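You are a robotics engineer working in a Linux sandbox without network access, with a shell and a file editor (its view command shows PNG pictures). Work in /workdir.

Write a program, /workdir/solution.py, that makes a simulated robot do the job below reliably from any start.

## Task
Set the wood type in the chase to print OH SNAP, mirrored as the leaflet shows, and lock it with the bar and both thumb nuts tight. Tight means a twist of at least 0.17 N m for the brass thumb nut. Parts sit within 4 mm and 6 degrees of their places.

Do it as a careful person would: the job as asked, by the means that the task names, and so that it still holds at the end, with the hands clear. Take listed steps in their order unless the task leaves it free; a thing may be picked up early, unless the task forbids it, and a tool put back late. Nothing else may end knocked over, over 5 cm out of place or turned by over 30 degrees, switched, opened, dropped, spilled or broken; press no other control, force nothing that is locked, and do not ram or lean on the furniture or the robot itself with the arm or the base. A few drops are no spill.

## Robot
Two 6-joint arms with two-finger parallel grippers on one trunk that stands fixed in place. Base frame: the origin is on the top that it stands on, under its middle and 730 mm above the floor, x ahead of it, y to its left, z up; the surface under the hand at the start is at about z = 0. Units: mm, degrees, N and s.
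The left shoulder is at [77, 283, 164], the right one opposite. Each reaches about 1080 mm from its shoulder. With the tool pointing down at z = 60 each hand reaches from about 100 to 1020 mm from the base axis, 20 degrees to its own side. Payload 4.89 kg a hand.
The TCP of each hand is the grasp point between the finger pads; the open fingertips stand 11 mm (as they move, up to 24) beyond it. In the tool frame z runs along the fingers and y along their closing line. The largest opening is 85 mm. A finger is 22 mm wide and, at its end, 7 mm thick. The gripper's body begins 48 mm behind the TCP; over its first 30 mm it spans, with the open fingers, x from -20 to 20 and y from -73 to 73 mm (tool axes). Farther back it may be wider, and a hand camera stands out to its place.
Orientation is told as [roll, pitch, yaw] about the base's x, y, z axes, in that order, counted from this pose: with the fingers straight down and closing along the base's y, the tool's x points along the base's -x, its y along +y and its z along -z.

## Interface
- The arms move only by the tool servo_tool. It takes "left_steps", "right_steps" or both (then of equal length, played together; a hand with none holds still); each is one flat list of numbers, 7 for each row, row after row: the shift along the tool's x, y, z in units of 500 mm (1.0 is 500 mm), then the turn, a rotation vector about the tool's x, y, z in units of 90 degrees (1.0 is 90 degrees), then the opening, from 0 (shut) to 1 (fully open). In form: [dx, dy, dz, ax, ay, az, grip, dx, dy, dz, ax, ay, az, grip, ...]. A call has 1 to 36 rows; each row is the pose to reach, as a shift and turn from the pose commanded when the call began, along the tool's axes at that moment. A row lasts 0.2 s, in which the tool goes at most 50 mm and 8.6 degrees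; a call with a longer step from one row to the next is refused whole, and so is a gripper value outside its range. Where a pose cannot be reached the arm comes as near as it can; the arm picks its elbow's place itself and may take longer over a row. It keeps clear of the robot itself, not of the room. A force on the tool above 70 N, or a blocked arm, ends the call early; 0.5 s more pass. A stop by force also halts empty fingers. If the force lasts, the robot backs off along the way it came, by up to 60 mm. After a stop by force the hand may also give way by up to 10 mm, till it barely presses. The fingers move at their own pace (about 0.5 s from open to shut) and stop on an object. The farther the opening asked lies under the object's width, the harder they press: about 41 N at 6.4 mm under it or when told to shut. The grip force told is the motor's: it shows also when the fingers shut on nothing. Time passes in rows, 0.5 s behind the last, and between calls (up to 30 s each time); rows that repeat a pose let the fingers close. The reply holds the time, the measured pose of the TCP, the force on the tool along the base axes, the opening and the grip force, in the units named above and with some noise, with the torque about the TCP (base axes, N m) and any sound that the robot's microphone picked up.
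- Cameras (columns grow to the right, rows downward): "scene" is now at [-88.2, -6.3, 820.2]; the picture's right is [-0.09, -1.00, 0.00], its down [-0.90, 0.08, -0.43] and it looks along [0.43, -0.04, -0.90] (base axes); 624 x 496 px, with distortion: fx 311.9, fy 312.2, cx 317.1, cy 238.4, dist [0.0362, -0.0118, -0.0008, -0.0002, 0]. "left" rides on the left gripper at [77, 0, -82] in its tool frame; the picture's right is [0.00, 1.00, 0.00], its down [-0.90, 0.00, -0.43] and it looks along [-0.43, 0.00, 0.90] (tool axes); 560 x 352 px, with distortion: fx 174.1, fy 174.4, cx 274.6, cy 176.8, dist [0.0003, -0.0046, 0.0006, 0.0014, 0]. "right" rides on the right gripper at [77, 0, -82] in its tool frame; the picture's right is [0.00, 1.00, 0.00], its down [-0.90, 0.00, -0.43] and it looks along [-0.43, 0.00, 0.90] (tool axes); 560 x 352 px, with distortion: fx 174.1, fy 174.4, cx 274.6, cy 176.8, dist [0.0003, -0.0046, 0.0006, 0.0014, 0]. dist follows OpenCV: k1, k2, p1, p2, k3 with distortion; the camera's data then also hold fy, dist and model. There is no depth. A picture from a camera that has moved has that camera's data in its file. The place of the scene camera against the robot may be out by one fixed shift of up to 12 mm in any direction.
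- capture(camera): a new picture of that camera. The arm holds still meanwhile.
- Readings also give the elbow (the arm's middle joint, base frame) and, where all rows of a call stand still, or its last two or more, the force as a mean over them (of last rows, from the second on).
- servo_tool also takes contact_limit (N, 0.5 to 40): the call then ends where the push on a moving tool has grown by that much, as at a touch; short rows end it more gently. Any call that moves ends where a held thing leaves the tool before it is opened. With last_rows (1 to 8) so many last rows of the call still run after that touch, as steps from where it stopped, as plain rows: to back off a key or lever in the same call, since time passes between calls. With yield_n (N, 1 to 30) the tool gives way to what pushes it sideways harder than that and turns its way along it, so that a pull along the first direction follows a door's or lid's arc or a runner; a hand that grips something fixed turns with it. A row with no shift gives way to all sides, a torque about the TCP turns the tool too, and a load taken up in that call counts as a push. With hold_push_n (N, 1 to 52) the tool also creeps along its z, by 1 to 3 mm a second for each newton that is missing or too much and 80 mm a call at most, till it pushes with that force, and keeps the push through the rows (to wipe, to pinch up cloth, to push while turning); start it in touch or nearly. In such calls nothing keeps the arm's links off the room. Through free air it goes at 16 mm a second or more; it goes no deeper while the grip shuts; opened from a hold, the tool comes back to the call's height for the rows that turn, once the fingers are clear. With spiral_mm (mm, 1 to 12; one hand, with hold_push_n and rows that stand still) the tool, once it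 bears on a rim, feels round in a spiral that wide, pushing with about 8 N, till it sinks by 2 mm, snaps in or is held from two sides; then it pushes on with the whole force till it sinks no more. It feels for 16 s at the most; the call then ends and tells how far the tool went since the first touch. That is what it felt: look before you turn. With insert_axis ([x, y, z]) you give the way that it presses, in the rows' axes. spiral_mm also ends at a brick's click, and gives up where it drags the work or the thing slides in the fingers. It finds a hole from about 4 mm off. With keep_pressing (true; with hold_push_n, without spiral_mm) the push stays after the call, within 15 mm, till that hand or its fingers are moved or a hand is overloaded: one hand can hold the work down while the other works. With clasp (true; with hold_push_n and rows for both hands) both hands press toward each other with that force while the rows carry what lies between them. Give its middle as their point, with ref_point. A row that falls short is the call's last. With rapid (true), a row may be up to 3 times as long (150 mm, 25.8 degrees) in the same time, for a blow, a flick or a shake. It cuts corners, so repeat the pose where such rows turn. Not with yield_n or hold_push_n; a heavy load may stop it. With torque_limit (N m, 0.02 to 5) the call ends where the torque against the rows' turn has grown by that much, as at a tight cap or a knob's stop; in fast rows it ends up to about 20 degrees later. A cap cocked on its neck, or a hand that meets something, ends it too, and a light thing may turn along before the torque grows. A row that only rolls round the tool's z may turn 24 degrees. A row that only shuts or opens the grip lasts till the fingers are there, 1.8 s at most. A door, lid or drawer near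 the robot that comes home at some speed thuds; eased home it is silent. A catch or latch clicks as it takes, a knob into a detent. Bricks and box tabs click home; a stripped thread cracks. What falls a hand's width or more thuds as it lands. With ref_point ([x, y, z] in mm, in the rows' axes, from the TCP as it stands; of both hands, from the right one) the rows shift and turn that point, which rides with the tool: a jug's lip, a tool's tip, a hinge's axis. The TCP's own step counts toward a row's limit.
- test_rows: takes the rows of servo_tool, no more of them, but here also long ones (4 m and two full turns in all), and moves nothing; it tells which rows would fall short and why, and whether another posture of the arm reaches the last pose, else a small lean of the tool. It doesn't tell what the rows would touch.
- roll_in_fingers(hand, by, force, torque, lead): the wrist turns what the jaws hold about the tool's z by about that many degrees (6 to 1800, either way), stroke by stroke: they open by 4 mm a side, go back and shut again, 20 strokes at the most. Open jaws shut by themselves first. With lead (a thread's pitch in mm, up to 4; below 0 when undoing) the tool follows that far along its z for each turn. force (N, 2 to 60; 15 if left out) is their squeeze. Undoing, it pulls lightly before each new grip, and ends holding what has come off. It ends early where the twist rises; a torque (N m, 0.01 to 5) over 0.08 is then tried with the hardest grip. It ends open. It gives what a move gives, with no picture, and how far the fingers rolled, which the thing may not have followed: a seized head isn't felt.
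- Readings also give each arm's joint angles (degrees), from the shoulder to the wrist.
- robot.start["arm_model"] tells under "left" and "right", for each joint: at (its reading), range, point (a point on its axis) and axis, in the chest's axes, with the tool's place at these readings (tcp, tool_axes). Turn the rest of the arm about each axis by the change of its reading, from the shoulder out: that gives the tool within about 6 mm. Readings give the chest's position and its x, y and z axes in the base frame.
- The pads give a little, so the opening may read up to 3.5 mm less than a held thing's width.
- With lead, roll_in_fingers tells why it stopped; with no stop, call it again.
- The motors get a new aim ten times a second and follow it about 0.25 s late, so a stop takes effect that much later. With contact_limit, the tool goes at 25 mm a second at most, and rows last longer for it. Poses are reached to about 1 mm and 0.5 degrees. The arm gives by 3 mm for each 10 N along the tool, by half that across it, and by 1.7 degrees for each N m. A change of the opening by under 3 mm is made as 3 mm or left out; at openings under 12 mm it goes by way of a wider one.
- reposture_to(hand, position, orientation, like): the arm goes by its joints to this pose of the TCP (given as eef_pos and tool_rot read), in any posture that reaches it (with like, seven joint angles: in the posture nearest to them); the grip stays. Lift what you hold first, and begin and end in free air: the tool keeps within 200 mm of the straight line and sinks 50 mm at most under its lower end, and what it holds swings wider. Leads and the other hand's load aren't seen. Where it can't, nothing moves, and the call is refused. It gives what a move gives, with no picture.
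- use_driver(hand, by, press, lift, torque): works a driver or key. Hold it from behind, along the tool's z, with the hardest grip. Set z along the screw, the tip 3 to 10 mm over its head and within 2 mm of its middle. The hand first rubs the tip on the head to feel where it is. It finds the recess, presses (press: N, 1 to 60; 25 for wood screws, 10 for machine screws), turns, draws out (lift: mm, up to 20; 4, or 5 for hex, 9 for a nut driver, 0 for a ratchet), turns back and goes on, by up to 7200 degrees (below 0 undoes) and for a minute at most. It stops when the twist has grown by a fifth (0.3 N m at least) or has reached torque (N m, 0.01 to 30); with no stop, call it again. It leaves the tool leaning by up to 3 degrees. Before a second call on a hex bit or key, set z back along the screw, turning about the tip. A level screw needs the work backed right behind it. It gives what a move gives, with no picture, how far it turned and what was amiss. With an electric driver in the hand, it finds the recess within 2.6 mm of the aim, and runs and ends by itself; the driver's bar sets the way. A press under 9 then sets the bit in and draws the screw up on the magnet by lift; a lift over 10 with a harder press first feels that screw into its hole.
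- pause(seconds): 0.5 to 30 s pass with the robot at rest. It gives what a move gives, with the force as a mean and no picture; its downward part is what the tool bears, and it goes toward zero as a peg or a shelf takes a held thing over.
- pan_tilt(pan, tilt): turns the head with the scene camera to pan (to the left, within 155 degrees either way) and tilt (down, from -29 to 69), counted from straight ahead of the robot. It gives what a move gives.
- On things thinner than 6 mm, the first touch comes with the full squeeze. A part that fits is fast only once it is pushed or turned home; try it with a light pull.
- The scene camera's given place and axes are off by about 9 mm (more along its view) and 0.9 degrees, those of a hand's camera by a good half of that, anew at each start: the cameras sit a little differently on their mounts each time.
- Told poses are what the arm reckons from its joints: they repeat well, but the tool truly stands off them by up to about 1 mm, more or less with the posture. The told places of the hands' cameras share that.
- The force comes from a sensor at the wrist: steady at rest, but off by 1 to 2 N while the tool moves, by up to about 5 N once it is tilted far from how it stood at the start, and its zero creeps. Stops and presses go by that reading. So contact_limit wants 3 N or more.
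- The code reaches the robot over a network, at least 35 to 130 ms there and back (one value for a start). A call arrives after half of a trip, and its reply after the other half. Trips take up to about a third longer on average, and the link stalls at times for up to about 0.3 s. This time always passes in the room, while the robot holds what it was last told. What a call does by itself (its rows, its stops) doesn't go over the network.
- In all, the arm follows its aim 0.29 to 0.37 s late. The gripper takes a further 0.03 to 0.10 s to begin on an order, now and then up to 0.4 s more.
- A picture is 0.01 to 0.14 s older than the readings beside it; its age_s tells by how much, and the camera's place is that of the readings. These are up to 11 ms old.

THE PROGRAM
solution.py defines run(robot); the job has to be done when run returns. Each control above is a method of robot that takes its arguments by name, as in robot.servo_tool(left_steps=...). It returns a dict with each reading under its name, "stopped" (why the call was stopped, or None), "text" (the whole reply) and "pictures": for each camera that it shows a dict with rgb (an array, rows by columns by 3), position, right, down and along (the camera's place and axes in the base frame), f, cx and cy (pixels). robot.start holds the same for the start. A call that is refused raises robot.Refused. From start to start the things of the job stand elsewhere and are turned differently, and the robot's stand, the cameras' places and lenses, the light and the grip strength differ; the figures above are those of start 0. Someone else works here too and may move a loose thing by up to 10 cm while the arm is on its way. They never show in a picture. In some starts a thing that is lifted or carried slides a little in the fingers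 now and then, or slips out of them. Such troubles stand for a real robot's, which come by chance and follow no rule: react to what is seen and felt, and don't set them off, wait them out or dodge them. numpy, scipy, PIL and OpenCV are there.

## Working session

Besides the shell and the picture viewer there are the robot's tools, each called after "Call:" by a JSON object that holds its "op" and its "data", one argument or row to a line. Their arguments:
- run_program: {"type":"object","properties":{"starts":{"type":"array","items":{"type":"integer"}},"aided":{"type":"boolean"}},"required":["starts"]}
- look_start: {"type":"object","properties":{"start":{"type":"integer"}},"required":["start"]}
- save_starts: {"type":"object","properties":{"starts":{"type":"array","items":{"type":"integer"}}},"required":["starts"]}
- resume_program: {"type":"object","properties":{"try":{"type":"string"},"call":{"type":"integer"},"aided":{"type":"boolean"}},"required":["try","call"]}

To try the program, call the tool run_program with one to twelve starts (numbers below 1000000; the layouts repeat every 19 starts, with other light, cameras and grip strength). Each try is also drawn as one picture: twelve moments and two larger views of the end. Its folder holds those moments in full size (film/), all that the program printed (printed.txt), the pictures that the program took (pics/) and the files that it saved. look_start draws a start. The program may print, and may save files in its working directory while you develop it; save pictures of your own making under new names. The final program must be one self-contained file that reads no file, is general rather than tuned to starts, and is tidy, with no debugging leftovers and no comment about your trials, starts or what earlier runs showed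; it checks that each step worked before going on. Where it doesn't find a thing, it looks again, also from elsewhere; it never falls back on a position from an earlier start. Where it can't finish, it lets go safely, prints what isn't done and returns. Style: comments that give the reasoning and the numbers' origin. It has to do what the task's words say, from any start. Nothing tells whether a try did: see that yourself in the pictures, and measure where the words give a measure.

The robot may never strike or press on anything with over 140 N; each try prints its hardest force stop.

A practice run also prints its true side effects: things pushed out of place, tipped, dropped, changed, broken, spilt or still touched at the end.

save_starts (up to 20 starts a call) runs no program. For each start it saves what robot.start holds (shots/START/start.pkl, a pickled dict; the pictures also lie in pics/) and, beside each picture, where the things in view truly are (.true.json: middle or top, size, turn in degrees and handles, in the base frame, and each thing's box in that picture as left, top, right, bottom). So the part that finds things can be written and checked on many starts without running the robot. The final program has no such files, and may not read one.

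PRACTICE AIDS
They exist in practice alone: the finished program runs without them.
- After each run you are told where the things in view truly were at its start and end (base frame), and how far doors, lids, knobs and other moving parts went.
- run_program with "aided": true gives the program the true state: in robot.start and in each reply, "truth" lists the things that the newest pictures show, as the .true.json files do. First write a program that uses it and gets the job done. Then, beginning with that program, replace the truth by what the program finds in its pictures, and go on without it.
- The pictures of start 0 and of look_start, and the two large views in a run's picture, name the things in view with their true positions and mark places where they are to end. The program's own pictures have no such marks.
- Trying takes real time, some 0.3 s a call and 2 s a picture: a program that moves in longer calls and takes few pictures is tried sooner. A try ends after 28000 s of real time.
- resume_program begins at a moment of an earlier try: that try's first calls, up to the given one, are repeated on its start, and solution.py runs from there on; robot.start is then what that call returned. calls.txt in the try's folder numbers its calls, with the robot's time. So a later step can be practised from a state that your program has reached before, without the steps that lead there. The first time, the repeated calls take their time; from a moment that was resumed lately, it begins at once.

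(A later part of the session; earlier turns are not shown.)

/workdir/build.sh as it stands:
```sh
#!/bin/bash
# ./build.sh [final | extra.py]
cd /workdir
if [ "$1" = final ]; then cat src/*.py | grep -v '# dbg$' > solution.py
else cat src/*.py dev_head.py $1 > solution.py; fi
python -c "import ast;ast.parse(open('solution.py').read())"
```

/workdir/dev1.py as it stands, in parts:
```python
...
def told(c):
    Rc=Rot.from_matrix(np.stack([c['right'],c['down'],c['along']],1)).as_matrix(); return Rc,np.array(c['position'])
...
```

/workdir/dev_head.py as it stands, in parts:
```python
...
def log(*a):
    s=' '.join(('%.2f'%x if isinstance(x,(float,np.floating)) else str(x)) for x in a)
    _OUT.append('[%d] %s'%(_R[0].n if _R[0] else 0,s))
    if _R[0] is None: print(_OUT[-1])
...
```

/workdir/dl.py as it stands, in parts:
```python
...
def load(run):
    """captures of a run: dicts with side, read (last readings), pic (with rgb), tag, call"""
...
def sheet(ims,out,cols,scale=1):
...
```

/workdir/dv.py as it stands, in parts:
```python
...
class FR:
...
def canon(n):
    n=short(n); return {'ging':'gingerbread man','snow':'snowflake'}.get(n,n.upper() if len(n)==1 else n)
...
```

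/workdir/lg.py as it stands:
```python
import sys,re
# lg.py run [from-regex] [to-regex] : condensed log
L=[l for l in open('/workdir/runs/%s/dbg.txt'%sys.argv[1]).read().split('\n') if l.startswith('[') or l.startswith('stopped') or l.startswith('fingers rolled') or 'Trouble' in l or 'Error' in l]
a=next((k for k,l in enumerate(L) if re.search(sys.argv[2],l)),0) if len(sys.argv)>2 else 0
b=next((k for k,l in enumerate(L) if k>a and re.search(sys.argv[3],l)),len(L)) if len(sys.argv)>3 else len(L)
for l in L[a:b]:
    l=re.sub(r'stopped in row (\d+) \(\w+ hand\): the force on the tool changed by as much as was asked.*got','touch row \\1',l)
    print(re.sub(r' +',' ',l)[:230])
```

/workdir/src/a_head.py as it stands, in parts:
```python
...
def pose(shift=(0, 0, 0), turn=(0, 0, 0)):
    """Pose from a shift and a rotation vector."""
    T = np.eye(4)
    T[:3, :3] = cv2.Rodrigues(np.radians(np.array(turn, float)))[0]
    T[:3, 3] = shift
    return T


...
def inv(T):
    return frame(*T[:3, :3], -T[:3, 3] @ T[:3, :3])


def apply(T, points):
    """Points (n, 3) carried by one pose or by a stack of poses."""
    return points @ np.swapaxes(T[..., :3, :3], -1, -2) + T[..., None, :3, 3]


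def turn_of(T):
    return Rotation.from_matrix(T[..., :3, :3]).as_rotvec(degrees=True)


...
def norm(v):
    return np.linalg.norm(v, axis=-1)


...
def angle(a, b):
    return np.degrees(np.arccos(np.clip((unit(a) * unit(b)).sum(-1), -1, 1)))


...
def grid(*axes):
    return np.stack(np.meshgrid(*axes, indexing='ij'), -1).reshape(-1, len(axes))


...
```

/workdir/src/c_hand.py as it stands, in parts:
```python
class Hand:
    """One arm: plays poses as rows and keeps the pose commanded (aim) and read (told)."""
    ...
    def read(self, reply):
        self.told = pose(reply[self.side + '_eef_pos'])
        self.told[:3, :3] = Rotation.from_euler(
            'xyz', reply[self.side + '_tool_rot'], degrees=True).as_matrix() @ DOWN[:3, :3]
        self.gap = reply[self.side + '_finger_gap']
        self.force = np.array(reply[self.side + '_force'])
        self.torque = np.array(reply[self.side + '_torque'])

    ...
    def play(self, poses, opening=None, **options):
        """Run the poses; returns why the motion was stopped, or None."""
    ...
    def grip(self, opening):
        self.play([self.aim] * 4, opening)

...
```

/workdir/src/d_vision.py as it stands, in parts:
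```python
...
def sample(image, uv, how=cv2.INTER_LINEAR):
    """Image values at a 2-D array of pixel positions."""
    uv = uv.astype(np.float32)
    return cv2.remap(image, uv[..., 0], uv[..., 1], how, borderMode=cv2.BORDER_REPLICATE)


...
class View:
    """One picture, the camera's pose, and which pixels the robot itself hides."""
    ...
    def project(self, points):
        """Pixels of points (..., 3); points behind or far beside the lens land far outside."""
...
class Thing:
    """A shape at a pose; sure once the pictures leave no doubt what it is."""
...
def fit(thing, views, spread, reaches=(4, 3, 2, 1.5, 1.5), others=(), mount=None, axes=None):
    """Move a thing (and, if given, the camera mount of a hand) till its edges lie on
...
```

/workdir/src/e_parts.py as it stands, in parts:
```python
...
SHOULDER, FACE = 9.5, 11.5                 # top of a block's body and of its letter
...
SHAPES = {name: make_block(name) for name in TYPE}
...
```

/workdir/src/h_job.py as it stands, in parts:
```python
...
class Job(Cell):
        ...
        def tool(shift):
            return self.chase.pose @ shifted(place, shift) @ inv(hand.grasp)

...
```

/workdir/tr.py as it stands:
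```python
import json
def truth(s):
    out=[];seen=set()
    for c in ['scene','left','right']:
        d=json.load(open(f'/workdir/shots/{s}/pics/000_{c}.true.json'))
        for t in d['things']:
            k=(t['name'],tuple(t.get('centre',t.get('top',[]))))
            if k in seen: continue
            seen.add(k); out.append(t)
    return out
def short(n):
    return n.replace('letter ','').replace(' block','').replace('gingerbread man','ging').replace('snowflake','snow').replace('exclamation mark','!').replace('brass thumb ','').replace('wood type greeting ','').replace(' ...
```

```bash
cd /workdir && cat > t23.py <<'E'
from dv import *
import re
def views9(run,calls):
    C,_=load(run);S=pickle.load(open(f'runs/{run}/states.pkl','rb'));st=pickle.loads(S[min(S)])
    L=pickle.load(open(f'runs/{run}/log.pkl','rb'));out={}
    for c in C:
        if c['call'] in calls and c['side']!='scene':
            h=Hand(FR(c['read']),c['side']);h.mount=st['hands'][c['side']=='right']['mount']
            v=View(c['pic'],h);v.truth=L[c['call']][2].get('truth');out[c['call']]=v
    return out
if __name__=='__main__':
  acc={n:[] for n in ('O','H','S','N','snowflake')}
  for run in ['009_start%d'%k for k in (19,9,11,12)]:
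    txt=open(f'runs/{run}/dbg.txt').read()
    calls={int(m[1]):m[2] for m in re.finditer(r'\[(\d+)\] (?:hover \w+|CHECK) (O|H|S|N|snowf)',txt)}
    for k,v in views9(run,calls).items():
        n={'snowf':'snowflake'}.get(calls[k],calls[k])
        T=v.truth if isinstance(v.truth,list) else sum((x for x in v.truth.values() if isinstance(x,list)),[])
        x=[x for x in T if 'block' in x['name'] and canon(x['name'])==n]
        if not x or x[0]['tilt']>3: continue
        t=Thing(SHAPES[n],pose(x[0]['centre'],x[0]['yaw']*Z));fit(t,[v],(2,2,1,1,1,2))
        g=grid(np.arange(19,-19.1,-.2),np.arange(-19,19.1,.2),[FACE])[:,[1,0,2]].reshape(191,191,3)
        acc[n].append(sample(v.rgb,v.project(apply(t.pose,g)),cv2.INTER_CUBIC).astype(float))
  ims=[np.mean(a,0) for a in acc.values()];print([len(a) for a in acc.values()])
  sheet([i.clip(0,255).astype('u1') for i in ims+[i[::-1,::-1] for i in ims]+[128+2*(i-i[::-1,::-1]) for i in ims]],'v/a.png',5,1.3)
E
python t23.py
```

```text
[8, 7, 8, 8, 8]
```

View /workdir/v/a.png

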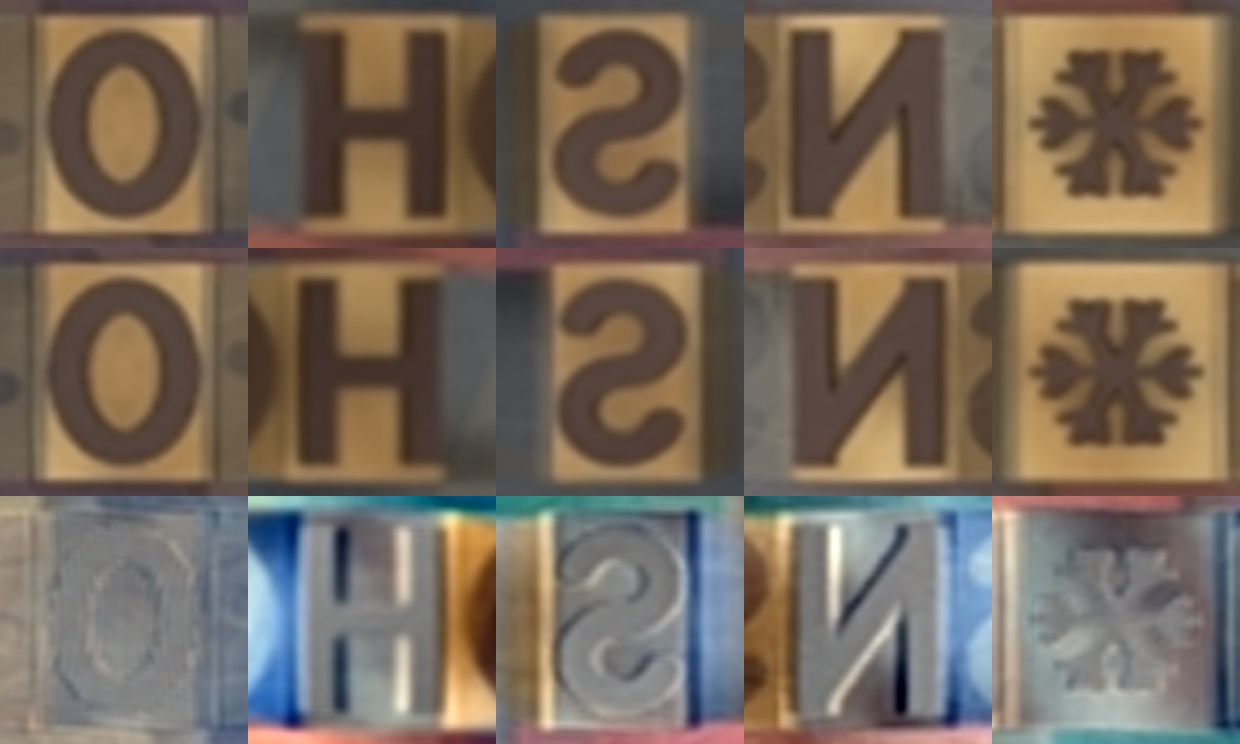

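```bash
cd /workdir && cat > t24.py <<'E'
from t23 import *
def tr_of(v): return v.truth if isinstance(v.truth,list) else sum((x for x in v.truth.values() if isinstance(x,list)),[])
if __name__=='__main__':
  for run in sys.argv[1:]:
    txt=open(f'runs/{run}/dbg.txt').read()
    M={int(m[1]):m for m in re.finditer(r'\[(\d+)\] in hand (.*?) share (\S+) shift (\[.*?\]) turn (\[.*?\]).*\n(?:.*grip (\[.*?\]))?',txt)}
    for k,v in views9(run,M).items():
        m=M[k];n=m[2]
        if not m[6]: continue
        x=min(tr_of(v),key=lambda x:norm(np.array(x.get('centre',[0,0,999]))-v.tool[:3,3]))
        g=np.array(m[6][1:-1].split(),float)
        loc=apply(inv(v.tool),np.array([x['centre']]))[0]
        print(run[4:],k,v.hand.side[0],n[:4],m[3],'shift',m[4],'turn',m[5].split()[-2],'true in tool',loc.round(1),'est z %.1f'%g[2],'true tilt',x.get('tilt'),'tool lean %.1f'%angle(v.tool[:3,2],-Z))
E
python t24.py 009_start19 009_start12 009_start11| sed 's/  */ /g'; grep -h ' down ' runs/009_*/dbg.txt | grep -v '(0, 0)' | head; python -c "
import json;d=json.load(open('start0/pics/000_scene.true.json')) if __import__('os').path.exists('start0/pics/000_scene.true.json') else json.load(open('shots/0/pics/000_scene.true.json'));print(d.keys());print([ (k,v) for k,v in d.items() if k!='things']);print(d['things'][0]);print([t for t in d['things'] if 'chase' in t['name']])"
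```

```text
start19 100 l spac 0.89 shift [ 0.11 0.24 -0.47] turn 0.06 true in tool [ 0.5 0.3 20.7] est z 20.7 true tilt 0 tool lean 0.1
start19 120 l ging 0.83 shift [ 0.1 0.16 -0.27] turn -0. true in tool [-1.3 0. 24.4] est z 24.3 true tilt 1 tool lean 0.2
start19 139 l O 0.87 shift [ 0.11 0.16 -0.56] turn 0. true in tool [ 1.4 -0.2 26. ] est z 24.6 true tilt 1 tool lean 0.1
start19 160 r H 0.76 shift [ 0.27 -0.06 -0.68] turn 0.24 true in tool [ 1.3 -0.1 23.9] est z 23.5 true tilt 1 tool lean 0.2
start19 202 l snow 0.81 shift [-0.09 0.19 -0.77] turn 0. true in tool [-0.6 0.5 24.9] est z 24.2 true tilt 0 tool lean 0.3
start19 224 l S 0.84 shift [ 0.24 0.11 -0.67] turn -0.81 true in tool [ 2. -0.1 24. ] est z 24.1 true tilt 1 tool lean 0.3
start19 245 l N 0.83 shift [-0.23 0.08 -0.03] turn -0.77 true in tool [ 1.7 -0.5 25.1] est z 24.9 true tilt 1 tool lean 0.1
start19 264 l A 0.75 shift [-0.3 0.13 -1.06] turn -0. true in tool [ 2.4 0.1 24.2] est z 24.3 true tilt 1 tool lean 0.3
start19 285 r P 0.59 shift [-0.08 -0.05 0.04] turn 0. true in tool [ 1.2 0.4 26. ] est z 25.4 true tilt 2 tool lean 0.1
start19 310 l ! 0.90 shift [ 0.14 0.11 -0.66] turn -0.39 true in tool [ 5.5 0.6 24.8] est z 24.3 true tilt 0 tool lean 0.2
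start19 338 l bar 0.94 shift [-0.12 0.3 -0.65] turn -0.76 true in tool [-1.2 -0.3 22. ] est z 23.4 true tilt 2 tool lean 0.1
start19 356 r nut 0.89 shift [ 0.09 -0.01 0.17] turn -0. true in tool [-0.5 0.4 22.5] est z 22.0 true tilt 1 tool lean 0.1
start19 405 l nut 0.90 shift [-0.48 0.13 -0.39] turn 0. true in tool [-0.1 -0.1 21.3] est z 21.3 true tilt 0 tool lean 0.4
start12 161 l spac 0.82 shift [ 0.13 0.01 -0.13] turn -0.44 true in tool [ 0.2 -0.1 21.6] est z 20.7 true tilt 1 tool lean 0.3
start12 179 r ging 0.75 shift [ 0.08 0.11 -0.47] turn 0. true in tool [ 2.3 -0.1 25.5] est z 24.3 true tilt 1 tool lean 0.3
start12 199 l O 0.80 shift [ 0.6 0.03 -1.21] turn -0.58 true in tool [ 2.2 -0.4 25.7] est z 24.6 true tilt 2 tool lean 0.3
start12 221 r H 0.68 shift [-0.15 -0. 0.12] turn 0.72 true in tool [ 1.2 0.6 26.3] est z 25.3 true tilt 1 tool lean 0.4
start12 320 l snow 0.80 shift [-0.29 0.26 -0.55] turn 0.59 true in tool [-0.1 0. 25. ] est z 24.9 true tilt 0 tool lean 0.1
start12 341 l S 0.78 shift [-0.34 0.15 -0.49] turn -3.75 true in tool [ 1.9 -0.5 25.4] est z 25.1 true tilt 3 tool lean 0.1
start12 360 l N 0.85 shift [ 0.23 -0.08 -1.36] turn 0.63 true in tool [ 2.7 -0.6 23.8] est z 23.5 true tilt 2 tool lean 0.2
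start12 380 l A 0.70 shift [-0. 0.13 -0.78] turn 0.83 true in tool [ 1.9 0.1 23.6] est z 24.2 true tilt 3 tool lean 0.2
start12 403 l P 0.84 shift [ 0.4 0.24 -0.65] turn -0. true in tool [-1.6 -0. 25.4] est z 24.0 true tilt 1 tool lean 0.4
start12 422 l ! 0.73 shift [-0.72 0.03 -0.02] turn 2. true in tool [-4.7 0. 25.1] est z 24.9 true tilt 1 tool lean 0.2
start12 460 l bar 0.83 shift [0.22 0.37 0.18] turn -0.18 true in tool [-0.2 0.4 24.7] est z 24.2 true tilt 1 tool lean 0.2
start11 115 l spac 0.75 shift [0.21 0.05 0.13] turn -0.33 true in tool [ 0.8 -0.2 21.5] est z 21.2 true tilt 2 tool lean 0.5
start11 134 r ging 0.71 shift [-0.03 0.01 -0.2 ] turn -3.19 true in tool [-1.5 0.2 25.1] est z 25.1 true tilt 2 tool lean 0.2
start11 138 r ging 0.70 shift [ 0.16 -0.01 -0.15] turn -0.12 true in tool [-1.5 1. 25.8] est z 24.9 true tilt 3 tool lean 3.5
start11 158 l O 0.74 shift [ 0.31 0.02 -0.95] turn -1.2 true in tool [ 2.4 0.3 23.4] est z 23.2 true tilt 1 tool lean 0.3
start11 162 l O 0.86 shift [ 0.64 0.04 -1.01] turn -0.16 true in tool [ 1.6 -0.3 24.2] est z 22.2 true tilt 2 tool lean 1.1
start11 183 r H 0.63 shift [-0.08 -0.11 -0.77] turn -0.27 true in tool [ 1.7 -0.7 25.8] est z 24.7 true tilt 2 tool lean 0.4
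start11 204 r snow 0.59 shift [-0.61 -0.06 -0.72] turn -1.59 true in tool [ 0.2 -0.2 24.3] est z 23.7 true tilt 2 tool lean 0.4
start11 223 r S 0.64 shift [-0.4 -0.02 0.38] turn 2.43 true in tool [-1.9 0. 25.7] est z 25.1 true tilt 1 tool lean 0.1
start11 250 l N 0.77 shift [-0.28 0.01 0.02] turn -0. true in tool [ 1.9 -0.3 25.2] est z 24.8 true tilt 1 tool lean 0.4
start11 270 l A 0.71 shift [ 0.11 -0.04 -0.77] turn -0.92 true in tool [-0.5 -0.3 24.8] est z 24.3 true tilt 1 tool lean 0.4
start11 291 r P 0.67 shift [-0.4 0.01 -0.16] turn -0. true in tool [ 2.1 -0.5 26. ] est z 25.8 true tilt 1 tool lean 0.4
start11 311 l ! 0.78 shift [-0.57 -0.07 0.03] turn -1. true in tool [-4.3 -0.2 25.1] est z 24.9 true tilt 1 tool lean 0.1
start11 337 l bar 0.93 shift [-0.01 0.27 0.13] turn -0.26 true in tool [ 0.2 0.1 24.9] est z 24.6 true tilt 0 tool lean 0.0
start11 355 l nut 0.77 shift [-0.28 0. -0.06] turn -0. true in tool [-1.3 0. 22.1] est z 21.9 true tilt 3 tool lean 0.3
start11 377 r nut 0.72 shift [-0.83 0. -0. ] turn -0. true in tool [-0.2 -0.3 21.9] est z 21.7 true tilt 1 tool lean 0.0
dict_keys(['time_s', 'things'])
[('time_s', 0.0)]
{'name': 'gingerbread man block', 'centre': [256.0, -369.0, 23.0], 'size': [30.0, 34.0, 23.0], 'yaw': -141.0, 'tilt': 0, 'foot_top_z': [11.0, 34.0], 'box': [422, 238, 440, 256]}
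[{'name': 'printing chase', 'centre': [370.0, -30.0, 27.0], 'size': [220.0, 140.0, 31.0], 'yaw': -90.0, 'tilt': 0, 'foot_top_z': [11.0, 42.0], 'box': [269, 198, 347, 247]}]
```

```bash
cd /workdir && cat > x1.py <<'E'
def _resume(robot):
    h=Hand(robot,'right')
    h.grip(14)
    h.play([h.aim]*3);t0=h.torque.copy();y0=h.told.copy();log('gap',h.gap,h.force,t0)
    base=h.aim.copy()
    for a in list(range(1,13))+[11,10,9,8,7,6,5,4,3,2,1,0]:
        h.play([base@pose(turn=a*Z)]*3)
        log(a,'turned %.1f'%turn_of(inv(y0)@h.told)[2],'torque',h.torque-t0,h.force)
        if abs(h.torque[2]-t0[2])>0.36: break
E
./build.sh x1.py; grep -h 'down nut' runs/009_*/dbg.txt; grep -hE '^(fingers rolled|stopped)' runs/009_start9/dbg.txt runs/009_start11/dbg.txt | cut -c1-80
```

```text
[357] down nut (0, 0) met False height 5.67 low 5.30 [-1.1  0.5  3.2] off [0.24 0.11 6.79]
[379] down nut (0, 0) met True height 5.08 low 5.30 [-0.3  0.2  1. ] off [-0.85 -0.34  5.08]
[358] down nut (0, 0) met False height 5.67 low 5.30 [-0.8  0.1  2.4] off [-0.03  0.28  6.76]
[407] down nut (0, 0) met True height 5.82 low 5.30 [ 0.7 -0.3 -1.7] off [-0.05  0.07  5.82]
[660] down nut (0, 0) met True height 6.57 low 5.30 [-0.6  1.1  0.3] off [-0.19 -0.38  6.57]
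[681] down nut (0, 0) met True height 10.76 low 5.30 [-0.8  0.6  0.6] off [-0.37  0.58 10.76]
fingers rolled: 1130.0
fingers rolled: 900.0
fingers rolled: 141.0
stopped: the twist at the wrist rose to the torque asked for {'fingers rolled': 
fingers rolled: 1100.0
fingers rolled: 1080.0
fingers rolled: 181.0
stopped: the twist at the wrist rose to the torque asked for {'fingers rolled': 
fingers rolled: 1020.0
fingers rolled: 900.0
fingers rolled: 266.0
stopped: the twist at the wrist rose to the torque asked for {'fingers rolled': 
fingers rolled: 1090.0
fingers rolled: 900.0
fingers rolled: 141.0
stopped: the twist at the wrist rose to the torque asked for {'fingers rolled': 
```

Call:
{"op": "resume_program", "data": {
  "try": "009_start19",
  "call": 361,
  "aided": true
}}

```text
start 19: the program ran to its end; ended at 816 s after 5 calls; force stops 0; side effects: wt nut0 is still touched; picture: runs/010_start19/film.png
truly, at the start (base frame, mm): gingerbread man block middle [256.0, -369.0, 23.0], turned -141.0 degrees; letter o block middle [377.0, 221.0, 23.0], turned 159.0 degrees; letter h block middle [381.0, -437.0, 17.0], turned 167.0 degrees; snowflake block middle [242.0, 378.0, 17.0], turned -90.0 degrees; letter s block middle [475.0, -33.0, 23.0], turned -118.0 degrees; letter n block middle [204.0, 240.0, 23.0], turned -110.0 degrees; letter a block middle [366.0, 334.0, 23.0], turned -123.0 degrees; letter p block middle [193.0, -121.0, 23.0], turned -158.0 degrees; exclamation mark block middle [441.0, 161.0, 23.0], turned -122.0 degrees; line spacer middle [457.0, 288.0, 17.0], turned 111.0 degrees; locking bar middle [186.0, 14.0, 16.0], turned 68.0 degrees; brass thumb nut middle [337.0, -225.0, 16.0], turned 18.0 degrees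; brass thumb nut middle [308.0, -434.0, 5.0], turned 111.0 degrees; wood type greeting leaflet middle [610.0, -30.0, 133.0], turned -90.0 degrees; printing chase middle [370.0, -30.0, 27.0], turned -90.0 degrees; letter e block middle [345.0, -280.0, 23.0], turned -83.0 degrees
truly, at the end (base frame, mm): gingerbread man block middle [402.0, -74.0, 33.0], turned -90.0 degrees; letter o block middle [402.0, -45.0, 33.0], turned -90.0 degrees; letter h block middle [402.0, -20.0, 33.0], turned -90.0 degrees; snowflake block middle [402.0, 11.0, 33.0], turned 90.0 degrees; letter s block middle [349.0, -77.0, 33.0], turned 90.0 degrees; letter n block middle [350.0, -53.0, 33.0], turned -90.0 degrees; letter a block middle [350.0, -26.0, 33.0], turned -90.0 degrees; letter p block middle [350.0, 1.0, 33.0], turned -90.0 degrees; exclamation mark block middle [350.0, 20.0, 33.0], turned -90.0 degrees; line spacer middle [376.0, -31.0, 27.0], turned 90.0 degrees; locking bar middle [321.0, -30.0, 27.0], turned 90.0 degrees; brass thumb nut middle [321.0, -117.0, 38.0], turned 103.0 degrees; brass thumb nut middle [308.0, -434.0, 5.0], turned 111.0 degrees; blue project board middle [345.0, -30.0, 6.0], turned -90.0 degrees; printing chase middle [369.0, -31.0, 27.0], turned -90.0 degrees; letter e block middle [345.0, -280.0, 23.0], turned -83.0 degrees
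```

```bash
cd /workdir && cat runs/010_start19/dbg.txt; python lg.py 009_start9 'step nut' | tail -22; python - <<'E'
import pickle
L=pickle.load(open('runs/009_start9/log.pkl','rb'))
for k in range(679,686):
    r=L[k][2]
    print(k,L[k][0],[r.get(x) for x in ('left_eef_pos','right_eef_pos','left_force','right_force','fingers rolled','strokes')])
E
```

```text
[2] gap 22.50 [-1.3  0.  -0.6] [ 0.01 -0.06  0.01]
[3] 1 turned 0.6 torque [-0.05 -0.05  0.25] [-1.3 -0.8  0.1]
[4] 2 turned 1.7 torque [ 0.01 -0.08  0.32] [-0.9 -0.2 -0.7]
[5] 3 turned 2.7 torque [-0.03 -0.03  0.37] [-1.3 -0.6  0.1]
fingers rolled: 900.0
[663] roll clock: 1543.5
fingers rolled: 141.0
stopped: the twist at the wrist rose to the torque asked for {'fingers rolled': 141.0}
[667] CHECK nut 0.75 50.20 [-1.49 -2.54 0.04] [ 0.02 -0.16 -0. ] 
[667] == step nut cpu 370
[671] hover right nut [ 395. -279. 19.] tilt 1 sure 1 score 74 lead 0 share 0.77 match 1.00 | nut d [ 1.1 -0.2 -2.7] tilt 0
[674] gripped 22.80 24.00 [-0.4 0.2 0.7]
[675] lifted 22.80 [-0.7 0.9 -0.8] [-0.13 -0.11 -0.06]
[679] in hand nut share 0.60 shift [0.33 0.03 0.36] turn [-0. 0.41 0. ] told-aim [ 0.59 0.04 -0.12]
[679] chase 0.85 [ 0.19 -0.7 0.01] -0.73 grip [-0.61 0.03 22.08]
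[681] stop right touch row 6 [-0.36 -0.54 -5.46] [-0.8 0.6 0.6]
[681] down nut (0, 0) met True height 10.76 low 5.30 [-0.8 0.6 0.6] off [-0.37 0.58 10.76]
[681] == seated nut cpu 370
[682] roll clock: 1637.0
fingers rolled: 1100.0
[683] roll clock: 1706.1
fingers rolled: 1080.0
[684] roll clock: 1737.8
fingers rolled: 181.0
stopped: the twist at the wrist rose to the torque asked for {'fingers rolled': 181.0}
[688] CHECK nut 0.39 59.33 [ 0.7 -1.44 -0.5 ] [-0. 0.05 0. ] 
679 capture [None, None, None, None, None, None]
680 servo_tool [[436.4, 562.4, 378.3], [321.2, -42.1, 73.8], [0.3, 0.6, 0.0], [-0.2, 0.1, 0.5], None, None]
681 servo_tool [[436.4, 562.4, 378.3], [321.2, -42.2, 71.3], [0.4, 0.6, 0.3], [-0.8, 0.6, 0.6], None, None]
682 roll_in_fingers [[436.4, 562.4, 378.3], [320.3, -43.2, 67.1], [0.0, 0.2, 0.3], [-0.4, 0.3, 0.4], 1100.0, 7]
683 roll_in_fingers [[436.4, 562.4, 378.3], [319.5, -44.4, 63.3], [-0.5, 0.3, 0.2], [-0.7, 0.5, 0.2], 1080.0, 7]
684 roll_in_fingers [[436.4, 562.4, 378.3], [318.9, -43.8, 61.9], [-0.2, 0.1, 0.0], [-0.5, 0.2, 0.2], 181.0, 4]
685 servo_tool [[436.4, 562.4, 378.3], [318.9, -43.8, 61.9], [-0.1, 0.3, 0.2], [-0.4, 0.5, -0.2], None, None]
```

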